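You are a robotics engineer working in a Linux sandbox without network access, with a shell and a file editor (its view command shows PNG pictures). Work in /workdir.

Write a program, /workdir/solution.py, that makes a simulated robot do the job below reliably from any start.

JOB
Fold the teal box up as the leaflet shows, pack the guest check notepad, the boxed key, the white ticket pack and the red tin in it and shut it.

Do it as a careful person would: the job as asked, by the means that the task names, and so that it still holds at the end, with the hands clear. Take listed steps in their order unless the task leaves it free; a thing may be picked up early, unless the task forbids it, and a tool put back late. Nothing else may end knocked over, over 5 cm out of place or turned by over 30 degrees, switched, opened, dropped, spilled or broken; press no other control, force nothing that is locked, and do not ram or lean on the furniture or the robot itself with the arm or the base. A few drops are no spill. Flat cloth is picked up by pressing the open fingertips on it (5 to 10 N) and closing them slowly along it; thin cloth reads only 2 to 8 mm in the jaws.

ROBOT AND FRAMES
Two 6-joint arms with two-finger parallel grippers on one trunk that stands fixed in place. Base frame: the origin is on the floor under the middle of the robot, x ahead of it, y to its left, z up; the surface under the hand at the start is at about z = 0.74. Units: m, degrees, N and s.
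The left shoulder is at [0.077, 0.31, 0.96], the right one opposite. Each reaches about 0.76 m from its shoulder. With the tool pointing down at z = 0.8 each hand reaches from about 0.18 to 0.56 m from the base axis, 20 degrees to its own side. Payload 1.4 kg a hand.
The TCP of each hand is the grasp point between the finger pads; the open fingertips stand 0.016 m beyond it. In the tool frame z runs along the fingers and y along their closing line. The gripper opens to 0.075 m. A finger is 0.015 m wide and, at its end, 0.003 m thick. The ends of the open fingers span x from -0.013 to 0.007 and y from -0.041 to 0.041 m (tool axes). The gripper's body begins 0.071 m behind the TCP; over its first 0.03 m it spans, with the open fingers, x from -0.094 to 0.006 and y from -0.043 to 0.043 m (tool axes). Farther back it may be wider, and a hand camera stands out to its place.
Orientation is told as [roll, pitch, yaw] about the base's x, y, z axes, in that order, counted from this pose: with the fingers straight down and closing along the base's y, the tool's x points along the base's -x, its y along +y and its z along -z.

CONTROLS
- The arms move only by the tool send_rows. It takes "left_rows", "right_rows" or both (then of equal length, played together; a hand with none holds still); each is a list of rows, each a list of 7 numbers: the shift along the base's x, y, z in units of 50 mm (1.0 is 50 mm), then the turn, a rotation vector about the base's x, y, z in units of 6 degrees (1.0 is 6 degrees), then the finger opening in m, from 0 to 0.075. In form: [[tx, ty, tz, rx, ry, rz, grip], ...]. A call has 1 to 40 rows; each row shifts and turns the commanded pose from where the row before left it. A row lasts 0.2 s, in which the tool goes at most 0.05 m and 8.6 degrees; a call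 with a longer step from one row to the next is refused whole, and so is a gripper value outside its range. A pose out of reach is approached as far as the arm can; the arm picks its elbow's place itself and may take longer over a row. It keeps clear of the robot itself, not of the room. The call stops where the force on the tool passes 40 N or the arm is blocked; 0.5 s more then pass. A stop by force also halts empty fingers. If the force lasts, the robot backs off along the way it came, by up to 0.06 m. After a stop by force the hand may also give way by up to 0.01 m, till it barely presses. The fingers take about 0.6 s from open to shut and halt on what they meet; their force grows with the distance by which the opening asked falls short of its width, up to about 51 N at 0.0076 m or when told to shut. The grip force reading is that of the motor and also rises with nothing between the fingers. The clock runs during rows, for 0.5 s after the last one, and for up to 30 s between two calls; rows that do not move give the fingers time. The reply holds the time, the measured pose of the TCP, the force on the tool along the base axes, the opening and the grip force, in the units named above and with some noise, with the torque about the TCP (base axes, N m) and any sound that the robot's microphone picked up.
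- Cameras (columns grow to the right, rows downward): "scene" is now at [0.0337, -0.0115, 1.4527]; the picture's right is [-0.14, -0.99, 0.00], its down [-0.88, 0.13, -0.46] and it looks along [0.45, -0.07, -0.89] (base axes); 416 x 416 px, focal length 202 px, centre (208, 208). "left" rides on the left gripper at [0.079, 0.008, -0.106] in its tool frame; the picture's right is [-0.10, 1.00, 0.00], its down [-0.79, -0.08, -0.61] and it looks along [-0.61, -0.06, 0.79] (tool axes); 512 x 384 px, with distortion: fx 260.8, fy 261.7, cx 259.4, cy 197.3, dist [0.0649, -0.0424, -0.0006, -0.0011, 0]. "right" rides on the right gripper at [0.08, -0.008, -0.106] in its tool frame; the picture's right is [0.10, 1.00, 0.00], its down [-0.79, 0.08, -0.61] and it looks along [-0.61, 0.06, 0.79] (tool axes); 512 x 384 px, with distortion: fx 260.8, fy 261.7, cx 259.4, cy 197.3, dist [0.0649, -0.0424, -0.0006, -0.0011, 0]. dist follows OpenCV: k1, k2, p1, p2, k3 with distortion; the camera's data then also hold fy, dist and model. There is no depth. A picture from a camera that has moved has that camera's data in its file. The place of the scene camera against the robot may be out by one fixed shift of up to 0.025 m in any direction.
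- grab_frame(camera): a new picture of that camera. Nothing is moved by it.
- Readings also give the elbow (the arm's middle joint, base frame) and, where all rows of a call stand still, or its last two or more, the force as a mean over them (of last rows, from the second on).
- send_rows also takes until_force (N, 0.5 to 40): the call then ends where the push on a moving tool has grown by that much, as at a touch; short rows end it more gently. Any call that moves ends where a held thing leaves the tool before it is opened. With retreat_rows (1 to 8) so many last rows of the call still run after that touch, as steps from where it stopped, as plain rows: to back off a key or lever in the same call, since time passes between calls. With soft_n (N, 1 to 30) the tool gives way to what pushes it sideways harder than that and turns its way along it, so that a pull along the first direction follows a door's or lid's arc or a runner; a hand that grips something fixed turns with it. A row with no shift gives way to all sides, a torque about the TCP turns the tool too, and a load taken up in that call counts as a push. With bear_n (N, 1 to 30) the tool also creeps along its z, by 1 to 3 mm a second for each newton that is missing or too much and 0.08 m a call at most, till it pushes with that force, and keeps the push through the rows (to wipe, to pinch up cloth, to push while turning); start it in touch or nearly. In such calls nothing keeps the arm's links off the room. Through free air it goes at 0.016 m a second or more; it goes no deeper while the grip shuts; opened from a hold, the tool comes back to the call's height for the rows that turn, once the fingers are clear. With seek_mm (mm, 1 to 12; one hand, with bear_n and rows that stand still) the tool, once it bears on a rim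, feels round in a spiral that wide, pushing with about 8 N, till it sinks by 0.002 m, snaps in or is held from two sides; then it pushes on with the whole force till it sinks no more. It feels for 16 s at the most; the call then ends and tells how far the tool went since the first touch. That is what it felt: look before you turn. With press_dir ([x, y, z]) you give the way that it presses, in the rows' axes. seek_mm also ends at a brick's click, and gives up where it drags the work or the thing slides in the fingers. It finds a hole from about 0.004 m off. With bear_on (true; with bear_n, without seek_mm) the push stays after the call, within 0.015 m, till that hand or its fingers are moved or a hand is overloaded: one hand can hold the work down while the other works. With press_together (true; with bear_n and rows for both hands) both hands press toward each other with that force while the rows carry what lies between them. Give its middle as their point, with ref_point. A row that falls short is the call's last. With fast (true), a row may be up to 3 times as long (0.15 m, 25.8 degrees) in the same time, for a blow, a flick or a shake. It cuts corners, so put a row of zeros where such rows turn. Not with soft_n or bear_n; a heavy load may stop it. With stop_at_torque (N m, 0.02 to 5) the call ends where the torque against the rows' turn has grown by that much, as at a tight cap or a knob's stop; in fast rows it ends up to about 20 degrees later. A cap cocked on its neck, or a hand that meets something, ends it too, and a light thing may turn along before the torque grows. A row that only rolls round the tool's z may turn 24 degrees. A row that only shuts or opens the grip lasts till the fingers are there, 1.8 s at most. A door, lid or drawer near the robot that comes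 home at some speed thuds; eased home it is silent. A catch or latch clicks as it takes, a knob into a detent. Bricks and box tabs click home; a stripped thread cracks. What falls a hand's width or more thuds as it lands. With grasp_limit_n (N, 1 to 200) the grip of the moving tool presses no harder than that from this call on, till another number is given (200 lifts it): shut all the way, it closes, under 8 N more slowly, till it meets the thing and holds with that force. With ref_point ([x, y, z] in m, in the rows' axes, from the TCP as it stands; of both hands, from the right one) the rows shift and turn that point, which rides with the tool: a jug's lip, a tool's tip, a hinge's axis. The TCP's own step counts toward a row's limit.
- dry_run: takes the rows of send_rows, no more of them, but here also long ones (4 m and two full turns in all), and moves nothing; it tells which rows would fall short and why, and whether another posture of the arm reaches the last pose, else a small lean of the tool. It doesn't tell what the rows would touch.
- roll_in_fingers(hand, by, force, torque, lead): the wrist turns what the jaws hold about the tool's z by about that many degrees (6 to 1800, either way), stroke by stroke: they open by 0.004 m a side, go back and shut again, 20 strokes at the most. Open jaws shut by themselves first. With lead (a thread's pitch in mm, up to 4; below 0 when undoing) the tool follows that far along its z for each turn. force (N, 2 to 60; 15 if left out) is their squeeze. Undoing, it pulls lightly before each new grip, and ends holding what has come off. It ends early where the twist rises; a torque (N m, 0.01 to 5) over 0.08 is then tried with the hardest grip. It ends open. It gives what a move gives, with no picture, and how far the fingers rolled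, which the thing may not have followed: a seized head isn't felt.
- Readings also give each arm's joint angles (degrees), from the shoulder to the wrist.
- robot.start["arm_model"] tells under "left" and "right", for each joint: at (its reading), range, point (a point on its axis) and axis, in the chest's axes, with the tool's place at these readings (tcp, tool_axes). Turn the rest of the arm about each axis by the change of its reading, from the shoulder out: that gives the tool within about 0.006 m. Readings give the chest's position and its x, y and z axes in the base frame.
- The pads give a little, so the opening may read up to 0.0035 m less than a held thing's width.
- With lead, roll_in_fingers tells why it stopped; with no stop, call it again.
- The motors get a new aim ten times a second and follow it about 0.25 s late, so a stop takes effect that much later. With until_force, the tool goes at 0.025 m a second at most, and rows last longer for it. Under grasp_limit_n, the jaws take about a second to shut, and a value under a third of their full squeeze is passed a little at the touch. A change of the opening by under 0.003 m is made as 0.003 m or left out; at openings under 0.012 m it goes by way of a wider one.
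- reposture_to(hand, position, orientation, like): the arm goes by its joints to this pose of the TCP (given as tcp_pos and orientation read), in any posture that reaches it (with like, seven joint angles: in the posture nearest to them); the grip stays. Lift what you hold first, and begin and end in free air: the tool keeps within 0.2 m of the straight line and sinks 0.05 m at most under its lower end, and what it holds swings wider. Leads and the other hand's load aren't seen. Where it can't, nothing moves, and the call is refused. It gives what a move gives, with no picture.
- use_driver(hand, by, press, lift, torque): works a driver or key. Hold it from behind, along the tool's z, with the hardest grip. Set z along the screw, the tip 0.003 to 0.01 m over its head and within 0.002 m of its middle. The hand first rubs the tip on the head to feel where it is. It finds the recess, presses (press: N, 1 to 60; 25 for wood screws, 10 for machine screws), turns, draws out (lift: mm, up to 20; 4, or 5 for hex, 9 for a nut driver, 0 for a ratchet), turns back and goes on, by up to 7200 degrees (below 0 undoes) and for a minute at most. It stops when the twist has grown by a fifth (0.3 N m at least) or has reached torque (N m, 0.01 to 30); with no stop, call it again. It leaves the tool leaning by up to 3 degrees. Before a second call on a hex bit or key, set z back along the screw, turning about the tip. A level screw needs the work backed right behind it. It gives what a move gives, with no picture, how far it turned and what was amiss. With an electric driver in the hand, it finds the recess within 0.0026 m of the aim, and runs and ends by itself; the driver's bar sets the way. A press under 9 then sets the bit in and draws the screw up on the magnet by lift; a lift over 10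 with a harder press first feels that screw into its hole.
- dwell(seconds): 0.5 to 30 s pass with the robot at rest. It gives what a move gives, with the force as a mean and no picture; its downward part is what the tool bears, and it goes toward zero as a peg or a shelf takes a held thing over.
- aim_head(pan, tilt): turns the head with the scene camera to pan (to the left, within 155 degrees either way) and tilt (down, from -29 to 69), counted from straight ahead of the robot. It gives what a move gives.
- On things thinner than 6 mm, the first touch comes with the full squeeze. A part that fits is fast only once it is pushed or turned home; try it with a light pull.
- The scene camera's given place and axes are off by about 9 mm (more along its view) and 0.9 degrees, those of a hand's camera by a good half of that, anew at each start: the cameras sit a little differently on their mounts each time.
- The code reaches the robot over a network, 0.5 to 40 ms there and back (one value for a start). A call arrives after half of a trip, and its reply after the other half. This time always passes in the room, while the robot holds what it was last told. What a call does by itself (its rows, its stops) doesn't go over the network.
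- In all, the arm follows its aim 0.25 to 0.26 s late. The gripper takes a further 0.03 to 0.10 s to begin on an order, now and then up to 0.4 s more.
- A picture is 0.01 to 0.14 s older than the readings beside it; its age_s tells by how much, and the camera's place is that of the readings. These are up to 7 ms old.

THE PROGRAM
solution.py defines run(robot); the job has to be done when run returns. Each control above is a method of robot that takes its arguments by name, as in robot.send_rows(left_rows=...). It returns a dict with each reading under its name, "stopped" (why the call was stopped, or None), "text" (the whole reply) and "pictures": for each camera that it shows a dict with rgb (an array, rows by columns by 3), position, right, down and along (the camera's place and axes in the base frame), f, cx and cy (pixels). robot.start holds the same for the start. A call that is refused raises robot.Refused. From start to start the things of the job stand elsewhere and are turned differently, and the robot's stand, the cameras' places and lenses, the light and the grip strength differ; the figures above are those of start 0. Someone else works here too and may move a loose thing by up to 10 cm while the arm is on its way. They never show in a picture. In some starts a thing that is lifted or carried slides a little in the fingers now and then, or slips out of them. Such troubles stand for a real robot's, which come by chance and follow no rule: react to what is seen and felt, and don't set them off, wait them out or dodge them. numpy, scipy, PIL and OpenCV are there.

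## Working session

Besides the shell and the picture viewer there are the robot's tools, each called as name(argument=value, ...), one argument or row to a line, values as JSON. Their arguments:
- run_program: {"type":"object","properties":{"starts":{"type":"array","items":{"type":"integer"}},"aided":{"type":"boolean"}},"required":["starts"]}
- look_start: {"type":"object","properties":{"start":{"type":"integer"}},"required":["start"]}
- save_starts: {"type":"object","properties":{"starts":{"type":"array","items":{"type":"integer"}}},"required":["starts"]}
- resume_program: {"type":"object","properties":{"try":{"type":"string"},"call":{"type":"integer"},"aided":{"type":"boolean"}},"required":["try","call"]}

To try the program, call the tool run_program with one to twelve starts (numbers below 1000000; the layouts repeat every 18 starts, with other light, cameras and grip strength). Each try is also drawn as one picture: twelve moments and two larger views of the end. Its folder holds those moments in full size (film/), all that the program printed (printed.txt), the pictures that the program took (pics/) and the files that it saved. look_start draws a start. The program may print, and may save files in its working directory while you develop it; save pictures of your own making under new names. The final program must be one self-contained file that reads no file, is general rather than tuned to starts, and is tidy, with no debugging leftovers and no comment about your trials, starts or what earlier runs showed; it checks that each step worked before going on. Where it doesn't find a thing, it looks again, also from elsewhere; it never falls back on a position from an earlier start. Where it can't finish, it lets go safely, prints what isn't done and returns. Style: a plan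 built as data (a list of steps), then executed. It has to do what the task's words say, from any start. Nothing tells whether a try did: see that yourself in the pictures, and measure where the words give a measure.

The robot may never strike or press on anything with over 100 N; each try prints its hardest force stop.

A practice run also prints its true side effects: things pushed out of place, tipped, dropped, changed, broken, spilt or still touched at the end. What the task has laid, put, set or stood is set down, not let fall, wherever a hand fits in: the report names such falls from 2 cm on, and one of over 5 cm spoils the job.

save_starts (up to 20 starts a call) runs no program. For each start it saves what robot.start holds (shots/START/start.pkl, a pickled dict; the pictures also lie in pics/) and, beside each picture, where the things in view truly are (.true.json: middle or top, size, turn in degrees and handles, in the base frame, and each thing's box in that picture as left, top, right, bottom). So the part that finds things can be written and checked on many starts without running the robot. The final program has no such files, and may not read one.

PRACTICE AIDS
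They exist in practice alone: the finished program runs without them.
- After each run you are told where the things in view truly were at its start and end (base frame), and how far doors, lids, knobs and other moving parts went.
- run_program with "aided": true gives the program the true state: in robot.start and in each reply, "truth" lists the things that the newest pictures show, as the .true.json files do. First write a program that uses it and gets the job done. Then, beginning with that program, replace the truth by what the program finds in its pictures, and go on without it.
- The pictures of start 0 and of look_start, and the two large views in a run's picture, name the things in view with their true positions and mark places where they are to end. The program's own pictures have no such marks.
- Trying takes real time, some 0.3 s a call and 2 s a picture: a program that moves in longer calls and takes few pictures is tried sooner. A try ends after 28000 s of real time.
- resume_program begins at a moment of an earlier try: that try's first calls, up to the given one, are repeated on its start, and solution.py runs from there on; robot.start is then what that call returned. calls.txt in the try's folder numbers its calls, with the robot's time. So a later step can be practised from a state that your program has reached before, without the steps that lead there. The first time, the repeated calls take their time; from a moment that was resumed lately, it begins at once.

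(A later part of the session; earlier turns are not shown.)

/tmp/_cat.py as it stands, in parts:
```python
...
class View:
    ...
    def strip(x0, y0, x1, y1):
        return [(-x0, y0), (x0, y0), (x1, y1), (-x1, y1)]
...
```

run_program(
  starts=[0,3,4,10,11,14],
  aided=true,
)

```text
start 0: the program crashed; ended at 319 s after 217 calls; force stops 2, the hardest at 40 N; side effects: order box on the floor; picture: runs/065_start0/film.png
truly, at the start (base frame, m): teal box middle [0.442, -0.293, 0.741], turned -3.0 degrees; guest check notepad middle [0.525, 0.176, 0.748], turned 109.0 degrees; teal box inside top [0.442, -0.292, 0.742], turned -3.0 degrees; boxed key middle [0.41, 0.143, 0.748], turned -101.0 degrees; white ticket pack middle [0.635, 0.149, 0.748], turned 20.0 degrees; red tin middle [0.408, 0.257, 0.748], turned 173.0 degrees; teal box left back ear middle [0.318, -0.186, 0.741], turned to 0.0 degrees (shut 90.0, open 0.0); teal box left lid wing middle [0.332, -0.084, 0.741], turned to 0.0 degrees (shut 90.0, open 0.0); teal box left side middle [0.313, -0.288, 0.741], turned to 0.0 degrees (shut 90.0, open 0.0); teal box back wall middle [0.446, -0.191, 0.741], turned to -0.0 degrees (shut 90.0, open 0.0); teal box lid middle [0.451, -0.093, 0.741], turned to 0.0 degrees (shut 90.0, open 0.0); teal box left front ear middle [0.309, -0.389, 0.741], turned to -0.0 degrees (shut 90.0, open 0.0); teal box lid flap middle [0.455, 0.001, 0.741], turned to -0.0 degrees (shut 90.0, open 0.0); teal box front wall middle [0.437, -0.396, 0.741], turned to -0.0 degrees (shut 90.0, open 0.0); teal box right back ear middle [0.575, -0.198, 0.741], turned to 0.0 degrees (shut 90.0, open 0.0); teal box right lid wing middle [0.57, -0.095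, 0.741], turned to 0.0 degrees (shut 90.0, open 0.0)
truly, at the end (base frame, m): teal box middle [0.293, -0.602, 0.002], turned -48.0 degrees; guest check notepad middle [0.525, 0.176, 0.748], turned 109.0 degrees; teal box inside top [0.294, -0.601, 0.003], turned -48.0 degrees; boxed key middle [0.41, 0.143, 0.748], turned -101.0 degrees; white ticket pack middle [0.635, 0.149, 0.748], turned 20.0 degrees; red tin middle [0.408, 0.257, 0.748], turned 173.0 degrees; divider rest middle [0.4, -0.625, 0.746], turned -90.0 degrees
truly, parts that move: teal box left back ear turns from 90 (shut) to 0 (open) degrees: 0 at the start, 0 to 1.1 on the way, 0.6 at the end; teal box left lid wing turns from 90 (shut) to 0 (open) degrees: 0 at the start, 0 to 89 on the way, 46.5 at the end; teal box left side turns from 90 (shut) to 0 (open) degrees: 0 at the start, -20.1 to 0.1 on the way, -6.3 at the end; teal box back wall turns from 90 (shut) to 0 (open) degrees: -0 at the start, -0.6 to 0.1 on the way, 0.1 at the end; teal box lid turns from 90 (shut) to 0 (open) degrees: 0 at the start, -1.6 to 0.4 on the way, -0.1 at the end; teal box left front ear turns from 90 (shut) to 0 (open) degrees: -0 at the start, -0 to 0.2 on the way, -0 at the end; teal box lid flap turns from 90 (shut) to 0 (open) degrees: -0 at the start, -0 to 88.4 on the way, 44.8 at the end; teal box front wall turns from 90 (shut) to 0 (open) degrees: -0 at the start, -0.4 to 0.8 on the way, 0.2 at the end
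Traceback (most recent call last):
  File "solution.py", line 2097, in run
    pickle.dump(LOG, open('log.pkl', 'wb'))
    ~~~~~~~~~~~^^^^^^^^^^^^^^^^^^^^^^^^^^^^
AttributeError: Can't get local object 'main.<locals>.<lambda>'

start 3: the program crashed; ended at 315 s after 230 calls; force stops 0; side effects: none; picture: runs/065_start3/film.png
truly, at the start (base frame, m): teal box middle [0.401, -0.252, 0.741], turned 6.0 degrees; guest check notepad middle [0.553, 0.141, 0.748], turned -83.0 degrees; teal box inside top [0.401, -0.251, 0.742], turned 6.0 degrees; boxed key middle [0.367, 0.183, 0.748], turned -108.0 degrees; white ticket pack middle [0.571, 0.24, 0.748], turned 32.0 degrees; red tin middle [0.51, 0.055, 0.748], turned -13.0 degrees; teal box left lid wing middle [0.26, -0.062, 0.741], turned to 0.0 degrees (shut 90.0, open 0.0); teal box left back ear middle [0.262, -0.165, 0.741], turned to 0.0 degrees (shut 90.0, open 0.0); teal box lid middle [0.379, -0.052, 0.741], turned to 0.0 degrees (shut 90.0, open 0.0); teal box back wall middle [0.39, -0.15, 0.741], turned to -0.0 degrees (shut 90.0, open 0.0); teal box lid flap middle [0.369, 0.042, 0.741], turned to -0.0 degrees (shut 90.0, open 0.0); teal box left side middle [0.273, -0.266, 0.741], turned to 0.0 degrees (shut 90.0, open 0.0); teal box right lid wing middle [0.497, -0.036, 0.741], turned to 0.0 degrees (shut 90.0, open 0.0); teal box right back ear middle [0.517, -0.137, 0.741], turned to 0.0 degrees (shut 90.0, open 0.0); teal box right side middle [0.529, -0.238, 0.741], turned to 0.0 degrees (shut 90.0, open 0.0); teal box left front ear middle [0.284, -0.367, 0.741], turned to -0.0 degrees (shut 90.0, open 0.0)
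truly, at the end (base frame, m): teal box middle [0.398, -0.215, 0.741], turned 6.0 degrees; guest check notepad middle [0.553, 0.141, 0.748], turned -83.0 degrees; teal box inside top [0.397, -0.214, 0.742], turned 6.0 degrees; boxed key middle [0.367, 0.183, 0.748], turned -107.0 degrees; white ticket pack middle [0.571, 0.24, 0.748], turned 32.0 degrees; red tin middle [0.514, 0.078, 0.748], turned -20.0 degrees; teal box left side middle [0.27, -0.228, 0.741], turned to -0.2 degrees (shut 90.0, open 0.0); teal box left front ear middle [0.28, -0.329, 0.741], turned to 0.3 degrees (shut 90.0, open 0.0); teal box left back ear middle [0.26, -0.127, 0.741], turned to 0.2 degrees (shut 90.0, open 0.0); teal box front wall middle [0.408, -0.317, 0.741], turned to 0.1 degrees (shut 90.0, open 0.0); teal box back wall middle [0.388, -0.113, 0.741], turned to -0.0 degrees (shut 90.0, open 0.0); teal box wall top middle [0.41, -0.347, 0.741], turned to 1.2 degrees (shut 90.0, open 0.0); teal box inner wall middle [0.413, -0.37, 0.759], turned to 38.6 degrees (shut 90.0, open 0.0); teal box left lid wing middle [0.259, -0.023, 0.741], turned to 0.4 degrees (shut 90.0, open 0.0); teal box lid middle [0.378, -0.015, 0.741], turned to 0.0 degrees (shut 90.0, open 0.0); teal box right side middle [0.525, -0.203, 0.744], turned to 6.0 degrees (shut 90.0, open 0.0)
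truly, parts that move: teal box left lid wing turns from 90 (shut) to 0 (open) degrees: 0 at the start, 0 to 0.4 on the way, 0.4 at the end; teal box left back ear turns from 90 (shut) to 0 (open) degrees: 0 at the start, 0 to 0.2 on the way, 0.2 at the end; teal box lid turns from 90 (shut) to 0 (open) degrees: 0 at the start, -0.1 to 0.6 on the way, 0 at the end; teal box back wall turns from 90 (shut) to 0 (open) degrees: -0 at the start, -0.7 to 0.1 on the way, -0 at the end; teal box lid flap turns from 90 (shut) to 0 (open) degrees: -0 at the start, -0 to 89.7 on the way, 46.6 at the end; teal box left side turns from 90 (shut) to 0 (open) degrees: 0 at the start, -0.2 to 0.9 on the way, -0.2 at the end; teal box right lid wing turns from 90 (shut) to 0 (open) degrees: 0 at the start, 0 to 87.9 on the way, 42.9 at the end; teal box right back ear turns from 90 (shut) to 0 (open) degrees: 0 at the start, 0 to 0.3 on the way, 0.2 at the end
Traceback (most recent call last):
  File "solution.py", line 2097, in run
    pickle.dump(LOG, open('log.pkl', 'wb'))
    ~~~~~~~~~~~^^^^^^^^^^^^^^^^^^^^^^^^^^^^
AttributeError: Can't get local object 'main.<locals>.<lambda>'

start 4: the program crashed; ended at 328 s after 226 calls; force stops 0; side effects: none; picture: runs/065_start4/film.png
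truly, at the start (base frame, m): teal box middle [0.395, -0.255, 0.741], turned -18.0 degrees; guest check notepad middle [0.473, 0.194, 0.748], turned 6.0 degrees; teal box inside top [0.395, -0.254, 0.742], turned -18.0 degrees; boxed key middle [0.368, 0.236, 0.748], turned 102.0 degrees; white ticket pack middle [0.542, 0.299, 0.748], turned -84.0 degrees; red tin middle [0.565, 0.092, 0.748], turned -35.0 degrees; teal box left back ear middle [0.304, -0.119, 0.741], turned to 0.0 degrees (shut 90.0, open 0.0); teal box left lid wing middle [0.345, -0.024, 0.741], turned to 0.0 degrees (shut 90.0, open 0.0); teal box left side middle [0.272, -0.215, 0.741], turned to 0.0 degrees (shut 90.0, open 0.0); teal box back wall middle [0.426, -0.158, 0.741], turned to -0.0 degrees (shut 90.0, open 0.0); teal box lid middle [0.457, -0.064, 0.741], turned to 0.0 degrees (shut 90.0, open 0.0); teal box lid flap middle [0.486, 0.026, 0.741], turned to -0.0 degrees (shut 90.0, open 0.0); teal box left front ear middle [0.241, -0.312, 0.741], turned to -0.0 degrees (shut 90.0, open 0.0); teal box front wall middle [0.363, -0.352, 0.741], turned to -0.0 degrees (shut 90.0, open 0.0); teal box right back ear middle [0.548, -0.198, 0.741], turned to 0.0 degrees (shut 90.0, open 0.0); teal box right lid wing middle [0.571, -0.098, 0.741], turned to 0.0 degrees (shut 90.0, open 0.0)
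truly, at the end (base frame, m): teal box middle [0.362, -0.279, 0.741], turned -16.0 degrees; guest check notepad middle [0.473, 0.194, 0.748], turned 6.0 degrees; teal box inside top [0.363, -0.278, 0.742], turned -16.0 degrees; boxed key middle [0.368, 0.236, 0.748], turned 102.0 degrees; white ticket pack middle [0.542, 0.299, 0.748], turned -84.0 degrees; red tin middle [0.565, 0.092, 0.748], turned -35.0 degrees; teal box right side middle [0.478, -0.312, 0.761], turned to 45.7 degrees (shut 90.0, open 0.0); teal box right back ear middle [0.505, -0.214, 0.761], turned to 0.1 degrees (shut 90.0, open 0.0); teal box right front ear middle [0.45, -0.41, 0.761], turned to 0.8 degrees (shut 90.0, open 0.0); teal box back wall middle [0.39, -0.181, 0.741], turned to -0.0 degrees (shut 90.0, open 0.0); teal box front wall middle [0.335, -0.378, 0.741], turned to -0.0 degrees (shut 90.0, open 0.0); teal box wall top middle [0.327, -0.407, 0.741], turned to 0.2 degrees (shut 90.0, open 0.0); teal box right lid wing middle [0.526, -0.113, 0.756], turned to 45.0 degrees (shut 90.0, open 0.0); teal box inner wall middle [0.32, -0.429, 0.758], turned to 39.4 degrees (shut 90.0, open 0.0); teal box lid middle [0.417, -0.086, 0.741], turned to 0.0 degrees (shut 90.0, open 0.0); keepsake box lid middle [0.52, -0.569, 0.756], turned -89.0 degrees
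truly, parts that move: teal box left back ear turns from 90 (shut) to 0 (open) degrees: 0 at the start, 0 to 1.2 on the way, 0.1 at the end; teal box left lid wing turns from 90 (shut) to 0 (open) degrees: 0 at the start, 0 to 88.7 on the way, 45.9 at the end; teal box left side turns from 90 (shut) to 0 (open) degrees: 0 at the start, 0 to 0.4 on the way, 0.2 at the end; teal box back wall turns from 90 (shut) to 0 (open) degrees: -0 at the start, -0.4 to 0.2 on the way, -0 at the end; teal box lid turns from 90 (shut) to 0 (open) degrees: 0 at the start, -1.4 to 0.3 on the way, 0 at the end; teal box lid flap turns from 90 (shut) to 0 (open) degrees: -0 at the start, -0 to 6.2 on the way, 6.1 at the end; teal box left front ear turns from 90 (shut) to 0 (open) degrees: -0 at the start, -0 to 0.2 on the way, 0.1 at the end; teal box front wall turns from 90 (shut) to 0 (open) degrees: -0 at the start, -0.3 to 0.3 on the way, -0 at the end
Traceback (most recent call last):
  File "solution.py", line 2097, in run
    pickle.dump(LOG, open('log.pkl', 'wb'))
    ~~~~~~~~~~~^^^^^^^^^^^^^^^^^^^^^^^^^^^^
AttributeError: Can't get local object 'main.<locals>.<lambda>'

start 10: the program crashed; ended at 279 s after 189 calls; force stops 0; side effects: none; picture: runs/065_start10/film.png
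truly, at the start (base frame, m): teal box middle [0.37, -0.303, 0.741], turned 23.0 degrees; guest check notepad middle [0.447, 0.144, 0.748], turned -171.0 degrees; teal box inside top [0.37, -0.302, 0.742], turned 23.0 degrees; boxed key middle [0.303, 0.177, 0.748], turned -86.0 degrees; white ticket pack middle [0.551, 0.187, 0.748], turned 117.0 degrees; red tin middle [0.227, 0.114, 0.748], turned -7.0 degrees; teal box lid middle [0.293, -0.118, 0.741], turned to -0.0 degrees (shut 90.0, open 0.0); teal box back wall middle [0.331, -0.208, 0.741], turned to -0.0 degrees (shut 90.0, open 0.0); teal box right lid wing middle [0.401, -0.068, 0.741], turned to 0.0 degrees (shut 90.0, open 0.0); teal box lid flap middle [0.256, -0.03, 0.741], turned to -0.0 degrees (shut 90.0, open 0.0); teal box left lid wing middle [0.182, -0.16, 0.741], turned to 0.0 degrees (shut 90.0, open 0.0); teal box right back ear middle [0.45, -0.16, 0.741], turned to 0.0 degrees (shut 90.0, open 0.0); teal box left back ear middle [0.213, -0.259, 0.741], turned to 0.0 degrees (shut 90.0, open 0.0); teal box right side middle [0.489, -0.253, 0.741], turned to 0.0 degrees (shut 90.0, open 0.0); teal box left side middle [0.252, -0.352, 0.741], turned to 0.0 degrees (shut 90.0, open 0.0); teal box front wall middle [0.41, -0.397, 0.741], turned to -0.0 degrees (shut 90.0, open 0.0)
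truly, at the end (base frame, m): teal box middle [0.335, -0.3, 0.741], turned 23.0 degrees; guest check notepad middle [0.447, 0.144, 0.748], turned -171.0 degrees; teal box inside top [0.335, -0.299, 0.742], turned 23.0 degrees; boxed key middle [0.303, 0.177, 0.748], turned -86.0 degrees; white ticket pack middle [0.551, 0.187, 0.748], turned 117.0 degrees; red tin middle [0.227, 0.114, 0.748], turned -7.0 degrees; teal box right side middle [0.446, -0.253, 0.76], turned to 44.3 degrees (shut 90.0, open 0.0); teal box right front ear middle [0.486, -0.346, 0.76], turned to 0.1 degrees (shut 90.0, open 0.0); teal box right back ear middle [0.406, -0.159, 0.76], turned to 0.2 degrees (shut 90.0, open 0.0); teal box front wall middle [0.375, -0.394, 0.741], turned to 0.0 degrees (shut 90.0, open 0.0); teal box back wall middle [0.295, -0.206, 0.741], turned to 0.0 degrees (shut 90.0, open 0.0); teal box wall top middle [0.387, -0.422, 0.741], turned to -0.8 degrees (shut 90.0, open 0.0); teal box right lid wing middle [0.359, -0.068, 0.756], turned to 45.4 degrees (shut 90.0, open 0.0); teal box inner wall middle [0.398, -0.449, 0.743], turned to 4.3 degrees (shut 90.0, open 0.0); leaflet middle [0.66, -0.124, 0.873], turned -87.0 degrees; teal box lid middle [0.257, -0.115, 0.741], turned to -0.0 degrees (shut 90.0, open 0.0)
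truly, parts that move: teal box lid turns from 90 (shut) to 0 (open) degrees: -0 at the start, -0.1 to 0.2 on the way, -0 at the end; teal box back wall turns from 90 (shut) to 0 (open) degrees: -0 at the start, -0.3 to 0.2 on the way, 0 at the end; teal box right lid wing turns from 90 (shut) to 0 (open) degrees: 0 at the start, 0 to 88.3 on the way, 45.4 at the end; teal box lid flap turns from 90 (shut) to 0 (open) degrees: -0 at the start, -0 to 87.9 on the way, 45 at the end; teal box left lid wing turns from 90 (shut) to 0 (open) degrees: 0 at the start, 0 to 0.3 on the way, 0.3 at the end; teal box right back ear turns from 90 (shut) to 0 (open) degrees: 0 at the start, 0 to 0.2 on the way, 0.2 at the end; teal box left back ear turns from 90 (shut) to 0 (open) degrees: 0 at the start, -0.1 to 0.2 on the way, 0 at the end; teal box right side turns from 90 (shut) to 0 (open) degrees: 0 at the start, 0 to 88.6 on the way, 44.3 at the end
Traceback (most recent call last):
  File "solution.py", line 2097, in run
    pickle.dump(LOG, open('log.pkl', 'wb'))
    ~~~~~~~~~~~^^^^^^^^^^^^^^^^^^^^^^^^^^^^
AttributeError: Can't get local object 'main.<locals>.<lambda>'

start 11: the program crashed; ended at 334 s after 232 calls; force stops 1, the hardest at 40 N; side effects: none; picture: runs/065_start11/film.png
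truly, at the start (base frame, m): teal box middle [0.461, -0.283, 0.741], turned 1.0 degrees; guest check notepad middle [0.45, 0.146, 0.748], turned 33.0 degrees; teal box inside top [0.461, -0.282, 0.742], turned 1.0 degrees; boxed key middle [0.331, 0.182, 0.748], turned -72.0 degrees; white ticket pack middle [0.654, 0.215, 0.748], turned 34.0 degrees; red tin middle [0.549, 0.235, 0.748], turned -85.0 degrees; teal box left lid wing middle [0.339, -0.08, 0.741], turned to 0.0 degrees (shut 90.0, open 0.0); teal box left back ear middle [0.331, -0.183, 0.741], turned to 0.0 degrees (shut 90.0, open 0.0); teal box lid flap middle [0.456, 0.012, 0.741], turned to -0.0 degrees (shut 90.0, open 0.0); teal box lid middle [0.458, -0.082, 0.741], turned to 0.0 degrees (shut 90.0, open 0.0); teal box left side middle [0.333, -0.285, 0.741], turned to 0.0 degrees (shut 90.0, open 0.0); teal box back wall middle [0.46, -0.181, 0.741], turned to -0.0 degrees (shut 90.0, open 0.0); teal box right lid wing middle [0.577, -0.076, 0.741], turned to 0.0 degrees (shut 90.0, open 0.0); teal box left front ear middle [0.335, -0.386, 0.741], turned to -0.0 degrees (shut 90.0, open 0.0); teal box right back ear middle [0.588, -0.179, 0.741], turned to 0.0 degrees (shut 90.0, open 0.0); teal box front wall middle [0.463, -0.385, 0.741], turned to -0.0 degrees (shut 90.0, open 0.0)
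truly, at the end (base frame, m): teal box middle [0.456, -0.303, 0.741], turned -3.0 degrees; guest check notepad middle [0.464, 0.094, 0.748], turned 43.0 degrees; teal box inside top [0.456, -0.302, 0.742], turned -3.0 degrees; boxed key middle [0.331, 0.182, 0.748], turned -72.0 degrees; white ticket pack middle [0.654, 0.215, 0.748], turned 34.0 degrees; red tin middle [0.549, 0.235, 0.748], turned -85.0 degrees; teal box left side middle [0.336, -0.297, 0.761], turned to 45.0 degrees (shut 90.0, open 0.0); teal box left back ear middle [0.342, -0.195, 0.76], turned to 0.2 degrees (shut 90.0, open 0.0); teal box left front ear middle [0.33, -0.398, 0.76], turned to 0.1 degrees (shut 90.0, open 0.0); teal box back wall middle [0.462, -0.201, 0.741], turned to -0.0 degrees (shut 90.0, open 0.0); teal box front wall middle [0.45, -0.405, 0.741], turned to -0.0 degrees (shut 90.0, open 0.0); teal box wall top middle [0.448, -0.435, 0.741], turned to 1.7 degrees (shut 90.0, open 0.0); teal box left lid wing middle [0.356, -0.093, 0.757], turned to 47.4 degrees (shut 90.0, open 0.0); teal box inner wall middle [0.447, -0.458, 0.759], turned to 38.2 degrees (shut 90.0, open 0.0); teal box lid middle [0.467, -0.103, 0.741], turned to 0.0 degrees (shut 90.0, open 0.0); teal box right side middle [0.577, -0.31, 0.76], turned to 43.3 degrees (shut 90.0, open 0.0)
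truly, parts that move: teal box left lid wing turns from 90 (shut) to 0 (open) degrees: 0 at the start, 0 to 90.2 on the way, 47.4 at the end; teal box left back ear turns from 90 (shut) to 0 (open) degrees: 0 at the start, 0 to 0.3 on the way, 0.2 at the end; teal box lid flap turns from 90 (shut) to 0 (open) degrees: -0 at the start, -0 to 14.5 on the way, 4.4 at the end; teal box lid turns from 90 (shut) to 0 (open) degrees: 0 at the start, -0.3 to 0.2 on the way, 0 at the end; teal box left side turns from 90 (shut) to 0 (open) degrees: 0 at the start, 0 to 86.2 on the way, 45 at the end; teal box back wall turns from 90 (shut) to 0 (open) degrees: -0 at the start, -0.3 to 0.2 on the way, -0 at the end; teal box right lid wing turns from 90 (shut) to 0 (open) degrees: 0 at the start, 0 to 0.6 on the way, 0.5 at the end; teal box left front ear turns from 90 (shut) to 0 (open) degrees: -0 at the start, -0 to 0.2 on the way, 0.1 at the end
Traceback (most recent call last):
  File "solution.py", line 2097, in run
    pickle.dump(LOG, open('log.pkl', 'wb'))
    ~~~~~~~~~~~^^^^^^^^^^^^^^^^^^^^^^^^^^^^
AttributeError: Can't get local object 'main.<locals>.<lambda>'

start 14: the program crashed; ended at 283 s after 197 calls; force stops 0; side effects: none; picture: runs/065_start14/film.png
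truly, at the start (base frame, m): teal box middle [0.384, -0.247, 0.741], turned 1.0 degrees; guest check notepad middle [0.373, 0.163, 0.748], turned -19.0 degrees; teal box inside top [0.384, -0.246, 0.742], turned 1.0 degrees; boxed key middle [0.369, 0.265, 0.748], turned 173.0 degrees; white ticket pack middle [0.54, 0.109, 0.748], turned -123.0 degrees; red tin middle [0.462, 0.166, 0.748], turned 98.0 degrees; teal box left back ear middle [0.254, -0.147, 0.741], turned to 0.0 degrees (shut 90.0, open 0.0); teal box back wall middle [0.383, -0.145, 0.741], turned to -0.0 degrees (shut 90.0, open 0.0); teal box left lid wing middle [0.262, -0.044, 0.741], turned to 0.0 degrees (shut 90.0, open 0.0); teal box lid middle [0.381, -0.046, 0.741], turned to 0.0 degrees (shut 90.0, open 0.0); teal box left side middle [0.256, -0.249, 0.741], turned to 0.0 degrees (shut 90.0, open 0.0); teal box lid flap middle [0.38, 0.048, 0.741], turned to -0.0 degrees (shut 90.0, open 0.0); teal box right back ear middle [0.511, -0.143, 0.741], turned to 0.0 degrees (shut 90.0, open 0.0); teal box right lid wing middle [0.5, -0.041, 0.741], turned to 0.0 degrees (shut 90.0, open 0.0); teal box left front ear middle [0.257, -0.35, 0.741], turned to -0.0 degrees (shut 90.0, open 0.0); teal box front wall middle [0.386, -0.349, 0.741], turned to -0.0 degrees (shut 90.0, open 0.0)
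truly, at the end (base frame, m): teal box middle [0.363, -0.273, 0.741], turned 2.0 degrees; guest check notepad middle [0.364, 0.104, 0.748], turned -3.0 degrees; teal box inside top [0.363, -0.272, 0.742], turned 2.0 degrees; boxed key middle [0.369, 0.265, 0.748], turned 173.0 degrees; white ticket pack middle [0.54, 0.109, 0.748], turned -123.0 degrees; red tin middle [0.462, 0.166, 0.748], turned 98.0 degrees; teal box right side middle [0.492, -0.269, 0.742], turned to 2.6 degrees (shut 90.0, open 0.0); teal box right back ear middle [0.488, -0.167, 0.742], turned to 0.4 degrees (shut 90.0, open 0.0); teal box right front ear middle [0.495, -0.37, 0.742], turned to 0.3 degrees (shut 90.0, open 0.0); teal box back wall middle [0.36, -0.171, 0.741], turned to -0.0 degrees (shut 90.0, open 0.0); teal box front wall middle [0.367, -0.375, 0.741], turned to -0.0 degrees (shut 90.0, open 0.0); teal box wall top middle [0.368, -0.405, 0.741], turned to 0.6 degrees (shut 90.0, open 0.0); leaflet middle [0.7, -0.196, 0.873], turned -89.0 degrees; teal box inner wall middle [0.369, -0.428, 0.759], turned to 40.1 degrees (shut 90.0, open 0.0); teal box right lid wing middle [0.469, -0.065, 0.756], turned to 45.3 degrees (shut 90.0, open 0.0); teal box lid middle [0.356, -0.073, 0.741], turned to 0.0 degrees (shut 90.0, open 0.0)
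truly, parts that move: teal box left back ear turns from 90 (shut) to 0 (open) degrees: 0 at the start, 0 to 0.2 on the way, 0.1 at the end; teal box back wall turns from 90 (shut) to 0 (open) degrees: -0 at the start, -0.2 to 0.1 on the way, -0 at the end; teal box left lid wing turns from 90 (shut) to 0 (open) degrees: 0 at the start, 0 to 0 on the way, 0 at the end; teal box lid turns from 90 (shut) to 0 (open) degrees: 0 at the start, -0.1 to 0.2 on the way, 0 at the end; teal box left side turns from 90 (shut) to 0 (open) degrees: 0 at the start, 0 to 0.1 on the way, 0.1 at the end; teal box lid flap turns from 90 (shut) to 0 (open) degrees: -0 at the start, -0 to 0.4 on the way, 0.4 at the end; teal box right back ear turns from 90 (shut) to 0 (open) degrees: 0 at the start, 0 to 0.4 on the way, 0.4 at the end; teal box right lid wing turns from 90 (shut) to 0 (open) degrees: 0 at the start, 0 to 89 on the way, 45.3 at the end
Traceback (most recent call last):
  File "solution.py", line 2097, in run
    pickle.dump(LOG, open('log.pkl', 'wb'))
    ~~~~~~~~~~~^^^^^^^^^^^^^^^^^^^^^^^^^^^^
AttributeError: Can't get local object 'main.<locals>.<lambda>'
```

```bash
cd /workdir; for s in 0 3 4 10 11 14; do echo "== $s"; grep -v "  see\|closed" runs/065_start$s/dev.txt | python3 -c "
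import sys,re
out=''
for l in sys.stdin:
    l=l.strip()
    if 'planted' in l:
        m=re.search(r'(\S+) planted (\S+) \[(.*?)\] lean (\S+).*F \[(.*?)\] (\S+)',l); out+=f'\n{l.split()[0]} {m[1]} land {m[2]}>{m[3].split()[0]} l{m[4]} F{m[5].split()[2]} t{m[6]}'
    elif ' V' in l and '|' in l: out+=' '+l[l.index(' V'):l.index(' [')].strip()
    elif 'RESULT climb' in l: out+=' CLIMB '+l.split()[-1]
    elif 'RESULT' in l: out+=' => '+l[l.index('set'):]
    elif 'stop' in l or 'FAIL' in l: out+=' !!'+l[l.index(']')+1:][:70] if ']' in l else l
print(out.strip())"; done
```

```text
== 0
#42 inner land -14>-13 l-0.9 F20 t0.10 V0 | -1 -8 66.7 13 | 16 -11 65.4 8 | 29 -10 62.0 7 => set 4 top 1
#55 inner land -15>-14 l-0.9 F20 t-0.06 V0 | -1 -11 68.8 13 | 17 -13 66.3 9 | 29 -11 61.1 7 => set 9 top 1 CLIMB True
#80 flap land -15>-15 l-0.6 F20 t-0.12 V1 | 29 -10 46.2 0 => set 5
#91 flap land -14>-15 l-0.6 F19 t-0.20 V1 | 29 -8 50.5 0 => set 15 CLIMB True
#114 wing- land -16>-13 l-0.7 F21 t-0.03 V2 | 5 -11 61.4 14 | 11 -12 60.8 12 | 16 -13 60.1 8 | 22 -13 58.9 10 | 28 -13 57.0 8 => set 15
#129 wing- land -17>-14 l-0.9 F20 t-0.46 !! stopped in row 1 (right hand): the force on the tool passed its limit V2 | 6 -12 58.0 12 | 12 -13 57.3 8 | 18 -12 54.6 10 | 24 -12 52.7 9 | 30 -7 46.2 8 => set 24 CLIMB True
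#157 side+ land -13>-14 l-1.3 F20 t0.71 !! stopped in row 5 (right hand): the force on the tool passed its limit V0 | -1 -9 64.8 9 | 18 -4 59.5 0 | 29 -4 34.7 0 => set 4
#171 side+ land -13>-14 l-1.4 F20 t-0.57 V0 | -1 -10 65.4 10 | 17 -6 45.9 0 | 27 2 0.0 0 => set 5 CLIMB False !!  ["right hand out of reach, approached as far as the arm can: row 3 (
#197 side- land -14>-10 l-1.0 F0 t0.07 V1 | 27 24 0.0 28 !! stopped in row 5 (right hand): the arm was blocked (hand on something => set -9
#209 side- land -14>-8 l-0.4 F23 t0.90 V1 | 32 27 0.0 9 => set -6#217 FAILED the box does not look as it should
== 3
#42 inner land -14>-13 l-1.2 F19 t0.46 V0 | -1 -9 65.8 14 | 16 -12 64.8 8 | 29 -4 49.2 0 => set 4 top 1
#55 inner land -14>-14 l-1.2 F18 t0.34 V0 | -1 -9 65.0 10 | 18 -2 54.8 16 | 30 -1 52.0 7 => set 9 top 0 CLIMB True
#80 flap land -14>-15 l-0.9 F21 t-0.25 V1 | 29 -7 40.8 0 => set 13
#91 flap land -14>-16 l-0.9 F21 t-0.39 V1 | 30 -3 43.8 15 => set 20 CLIMB True
#114 wing+ land -12>-15 l-1.3 F16 t-0.03 V2 | 6 -0 43.2 9 | 11 -1 43.2 8 | 18 -1 43.2 8 | 23 -2 43.2 8 | 29 3 20.8 0 => set 6
#129 wing+ land -13>-16 l-1.4 F16 t-0.19 V2 | 5 -2 46.2 9 | 11 -0 43.4 9 | 17 -0 43.4 9 | 23 -0 43.4 9 | 29 -1 43.4 9 => set 10 CLIMB True
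#156 side+ land -12>-14 l-1.6 F19 t0.54 V0 | -1 -10 64.0 16 | 17 -9 55.6 0 | 28 -6 35.0 0 => set 4
#171 side+ land -14>-17 l-1.9 F21 t-0.94 V0 | -1 -11 66.2 13 | 17 -8 49.0 0 | 28 -5 32.0 0 => set 7 CLIMB False !!  ["right hand out of reach, approached as far as the arm can: row 3 (
#197 side- land -16>-10 l-0.4 F0 t0.07 V1 | 29 28 0.0 44 !! stopped in row 5 (right hand): the arm was blocked (hand on something => set -0 !!  ["right hand out of reach, approached as far as the arm can: row 1 (
#211 side- land -14>-5 l-0.1 F19 t0.97 !!  ["right hand out of reach, approached as far as the arm can: row 1 ( V1 | -1 5 49.8 2 => set 0 CLIMB False
== 4
#42 inner land -16>-13 l-0.7 F19 t0.15 V0 | -1 -10 69.2 8 | 17 -10 63.6 7 | 28 -3 35.5 0 => set 3 top 1
#55 inner land -16>-14 l-0.8 F17 t0.07 V0 | -1 -9 66.6 14 | 18 -5 56.6 7 | 30 -2 51.4 7 => set 8 top -0 CLIMB True
#80 flap land -14>-15 l-0.6 F19 t0.07 V1 | 28 1 13.7 0 => set 6
#95 flap land -58>-57 l-12.8 F25 t-0.84 V1 | 27 -9 0.0 42 => set 5 CLIMB False
#118 wing+ land -16>-16 l-1.2 F15 t0.59 V2 | 6 -3 45.9 1 | 12 -2 44.0 8 | 17 -0 28.9 0 | 22 5 0.0 0 | 28 4 0.0 0 => set 2
#133 wing+ land -14>-15 l-1.4 F13 t0.50 V2 | 6 -4 47.7 9 | 12 -1 42.5 9 | 18 -1 42.5 9 | 24 -2 42.5 9 | 30 -0 39.2 8 => set 12 CLIMB True
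#160 wing- land -16>-11 l-0.2 F18 t-0.23 V0 | -0 2 55.1 10 | 17 -2 52.9 8 | 27 0 32.9 0 => set 8
#173 wing- land -15>-10 l-0.1 F18 t-0.25 V0 | -0 6 52.5 7 | 17 3 48.8 7 | 28 4 44.4 11 => set 14 CLIMB True
#198 side+ land -12>-15 l-1.3 F18 t0.68 V1 | 28 -15 46.2 0 => set 2
#209 side+ land -13>-16 l-1.5 F18 t-0.36 V1 | 27 -7 23.3 0 => set 13 CLIMB True
== 10
#42 inner land -14>-14 l-1.1 F19 t0.02 V0 | -1 -10 68.0 14 | 17 -12 65.6 8 | 27 -8 40.5 0 => set -1 top 1
#55 inner land -13>-13 l-1.1 F19 t0.07 V0 | -1 -9 66.6 8 | 17 -8 61.9 8 | 29 -5 57.5 6 => set 4 top 0 CLIMB False
#80 flap land -15>-15 l-0.9 F18 t-0.08 V1 | 28 -9 43.2 0 => set 3
#91 flap land -16>-16 l-0.9 F18 t-0.14 V1 | 30 -5 50.3 7 => set 13 CLIMB True
#114 wing+ land -14>-15 l-1.7 F17 t-0.59 V2 | 5 -12 61.2 16 | 11 -13 60.9 13 | 16 -10 45.6 0 | 21 -7 30.6 0 | 26 -5 15.0 0 => set 6
#129 wing+ land -14>-16 l-1.5 F18 t-0.29 V2 | 5 -12 61.5 13 | 11 -13 60.9 9 | 17 -8 50.3 2 | 22 -6 43.5 11 | 28 -7 43.5 10 => set 10 CLIMB True
#157 side+ land -13>-14 l-1.5 F17 t-0.48 V0 | -1 -8 64.9 14 | 17 -11 63.9 7 | 28 -8 42.2 0 => set 7
#170 side+ land -12>-12 l-1.4 F18 t-0.04 V0 | -1 -5 62.6 8 | 17 -2 52.4 4 | 29 -2 51.3 12 => set 14 CLIMB True
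== 11
#42 inner land -13>-12 l-0.6 F21 t0.51 V1 | 29 -10 62.4 8 => set 5 top 1
#53 inner land -14>-14 l-0.6 F20 t0.41 V1 | 29 -8 55.0 4 => set 9 top 2 CLIMB True
#76 flap land -14>-13 l-0.4 F18 t0.05 V2 | 5 -10 59.5 11 | 10 -10 58.9 8 | 16 -7 43.5 0 | 22 -3 26.2 0 | 28 -1 9.3 0 => set 4
#91 flap land -13>-12 l1.3 F21 t-0.67 !! stopped in row 3 (right hand): the force on the tool passed its limit V2 | 1 50 0.0 0 | 9 46 0.0 0 | 15 45 0.0 0 | 22 45 0.0 0 | 28 45 0.0 0 => set 4 CLIMB False
#119 wing- land -15>-10 l-0.7 F19 t-0.28 V0 | -1 -4 61.4 9 | 17 -9 59.8 10 | 28 -11 57.6 7 => set 15
#132 wing- land -16>-11 l-0.5 F21 t-0.32 V0 | -0 -6 61.4 12 | 17 -10 57.6 10 | 28 -10 53.4 7 => set 24 CLIMB True
#161 side+ land -44>-42 l-7.6 F25 t-1.04 V1 | 28 15 0.0 20 => set 0
#172 side+ land -12>-13 l-1.4 F20 t-0.05 V1 | 27 -8 40.0 0 => set 9 CLIMB True
#196 side- land -15>-11 l-1.0 F20 t0.79 V2 | 5 -11 67.5 12 | 11 -11 66.9 10 | 16 -12 65.9 12 | 22 -12 65.3 8 | 28 -10 51.5 0 => set 10
#211 side- land -16>-10 l-1.0 F19 t0.78 V2 | 5 -12 67.2 8 | 11 -12 66.2 12 | 17 -12 64.0 9 | 23 -7 51.5 4 | 29 -7 50.9 14 => set 15 CLIMB True
== 14
#42 inner land -15>-14 l-0.9 F18 t0.28 V2 | 5 -14 68.3 12 | 10 -15 67.9 10 | 17 -14 66.1 8 | 24 -3 53.6 6 | 30 -3 52.2 9 => set 5 top 0
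#57 inner land -14>-13 l-0.9 F18 t0.34 V2 | 5 -10 64.0 15 | 11 -11 63.3 12 | 17 -11 63.0 9 | 23 -6 57.0 7 | 29 -4 52.8 13 => set 8 top 1 CLIMB True
#84 flap land -13>-12 l0.5 F24 t-0.81 !! stopped in row 1 (right hand): the arm was blocked (hand on something V0 | 0 54 0.0 2 | 1 55 0.0 0 | 30 53 0.0 3 => set -0
#102 flap land -11>-11 l2.4 F22 t-0.68 V0 | 0 54 0.0 42 | 18 52 0.0 42 | 31 53 0.0 41 => set -0 CLIMB False
#127 wing+ land -15>-16 l-1.3 F20 t-0.02 V1 | 29 -11 47.3 0 => set 5
#138 wing+ land -15>-16 l-1.4 F20 t-0.28 V1 | 29 -7 48.6 0 => set 16 CLIMB True
#161 side+ land -12>-14 l-1.6 F18 t-0.56 V2 | 6 -12 66.1 15 | 11 -12 64.8 8 | 17 -8 51.8 0 | 21 -3 17.1 0 | 26 -1 0.0 22 => set 3
#176 side+ land -13>-15 l-1.6 F19 t-0.65 V2 | 5 -12 65.1 9 | 12 -8 58.1 3 | 15 -1 13.6 0 | 20 1 0.0 26 | 26 1 0.0 27 => set 4 CLIMB False
```

```bash
cd /workdir && ls && wc -l src/*.py && cat src/ORDER && cat build.sh
```

```text
__pycache__
build.sh
old
pics
runs
shots
solution.py
src
start0
tmp
    81 src/body.py
    79 src/box.py
   123 src/calib.py
    53 src/cam.py
   170 src/dev.py
    68 src/e_a.py
    32 src/e_dry.py
     4 src/e_survey.py
   138 src/fit.py
   415 src/fold.py
   218 src/job.py
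   133 src/kin.py
   245 src/pack.py
    71 src/plan.py
   172 src/rig.py
    85 src/shut.py
   114 src/table.py
  2201 total
kin.py body.py cam.py box.py fit.py table.py rig.py calib.py job.py fold.py pack.py shut.py plan.py
#!/bin/bash
# build.sh [EXPERIMENT [RUN CALL [STEP]]]
cd /workdir/src; cat $(cat ORDER) dev.py $1 > ../solution.py
python3 - "$2" "$3" "$4" >> ../solution.py <<'P'
import sys,pickle,glob,base64,zlib,numpy as np
if sys.argv[1]:
    n=int(sys.argv[2]);a=dict(pickle.load(open((glob.glob(f'/workdir/runs/{sys.argv[1]}/log.pkl') or glob.glob(f'/workdir/runs/{sys.argv[1]}*/log.pkl'))[0],'rb'))[n-1]['after'],n=n)
    if a['table']: a['table']={k:(v.astype(np.float16).astype(np.float32) if getattr(v,'ndim',0)==2 and v.dtype==float else v) for k,v in a['table'].items() if k!='cells'}
    if sys.argv[3]: a['step']=int(sys.argv[3])
    print('\n\nRESUME =',repr(base64.b64encode(zlib.compress(pickle.dumps(a))).decode()))
else: print('\n\nRESUME = None')
P
python3 -m py_compile ../solution.py
```

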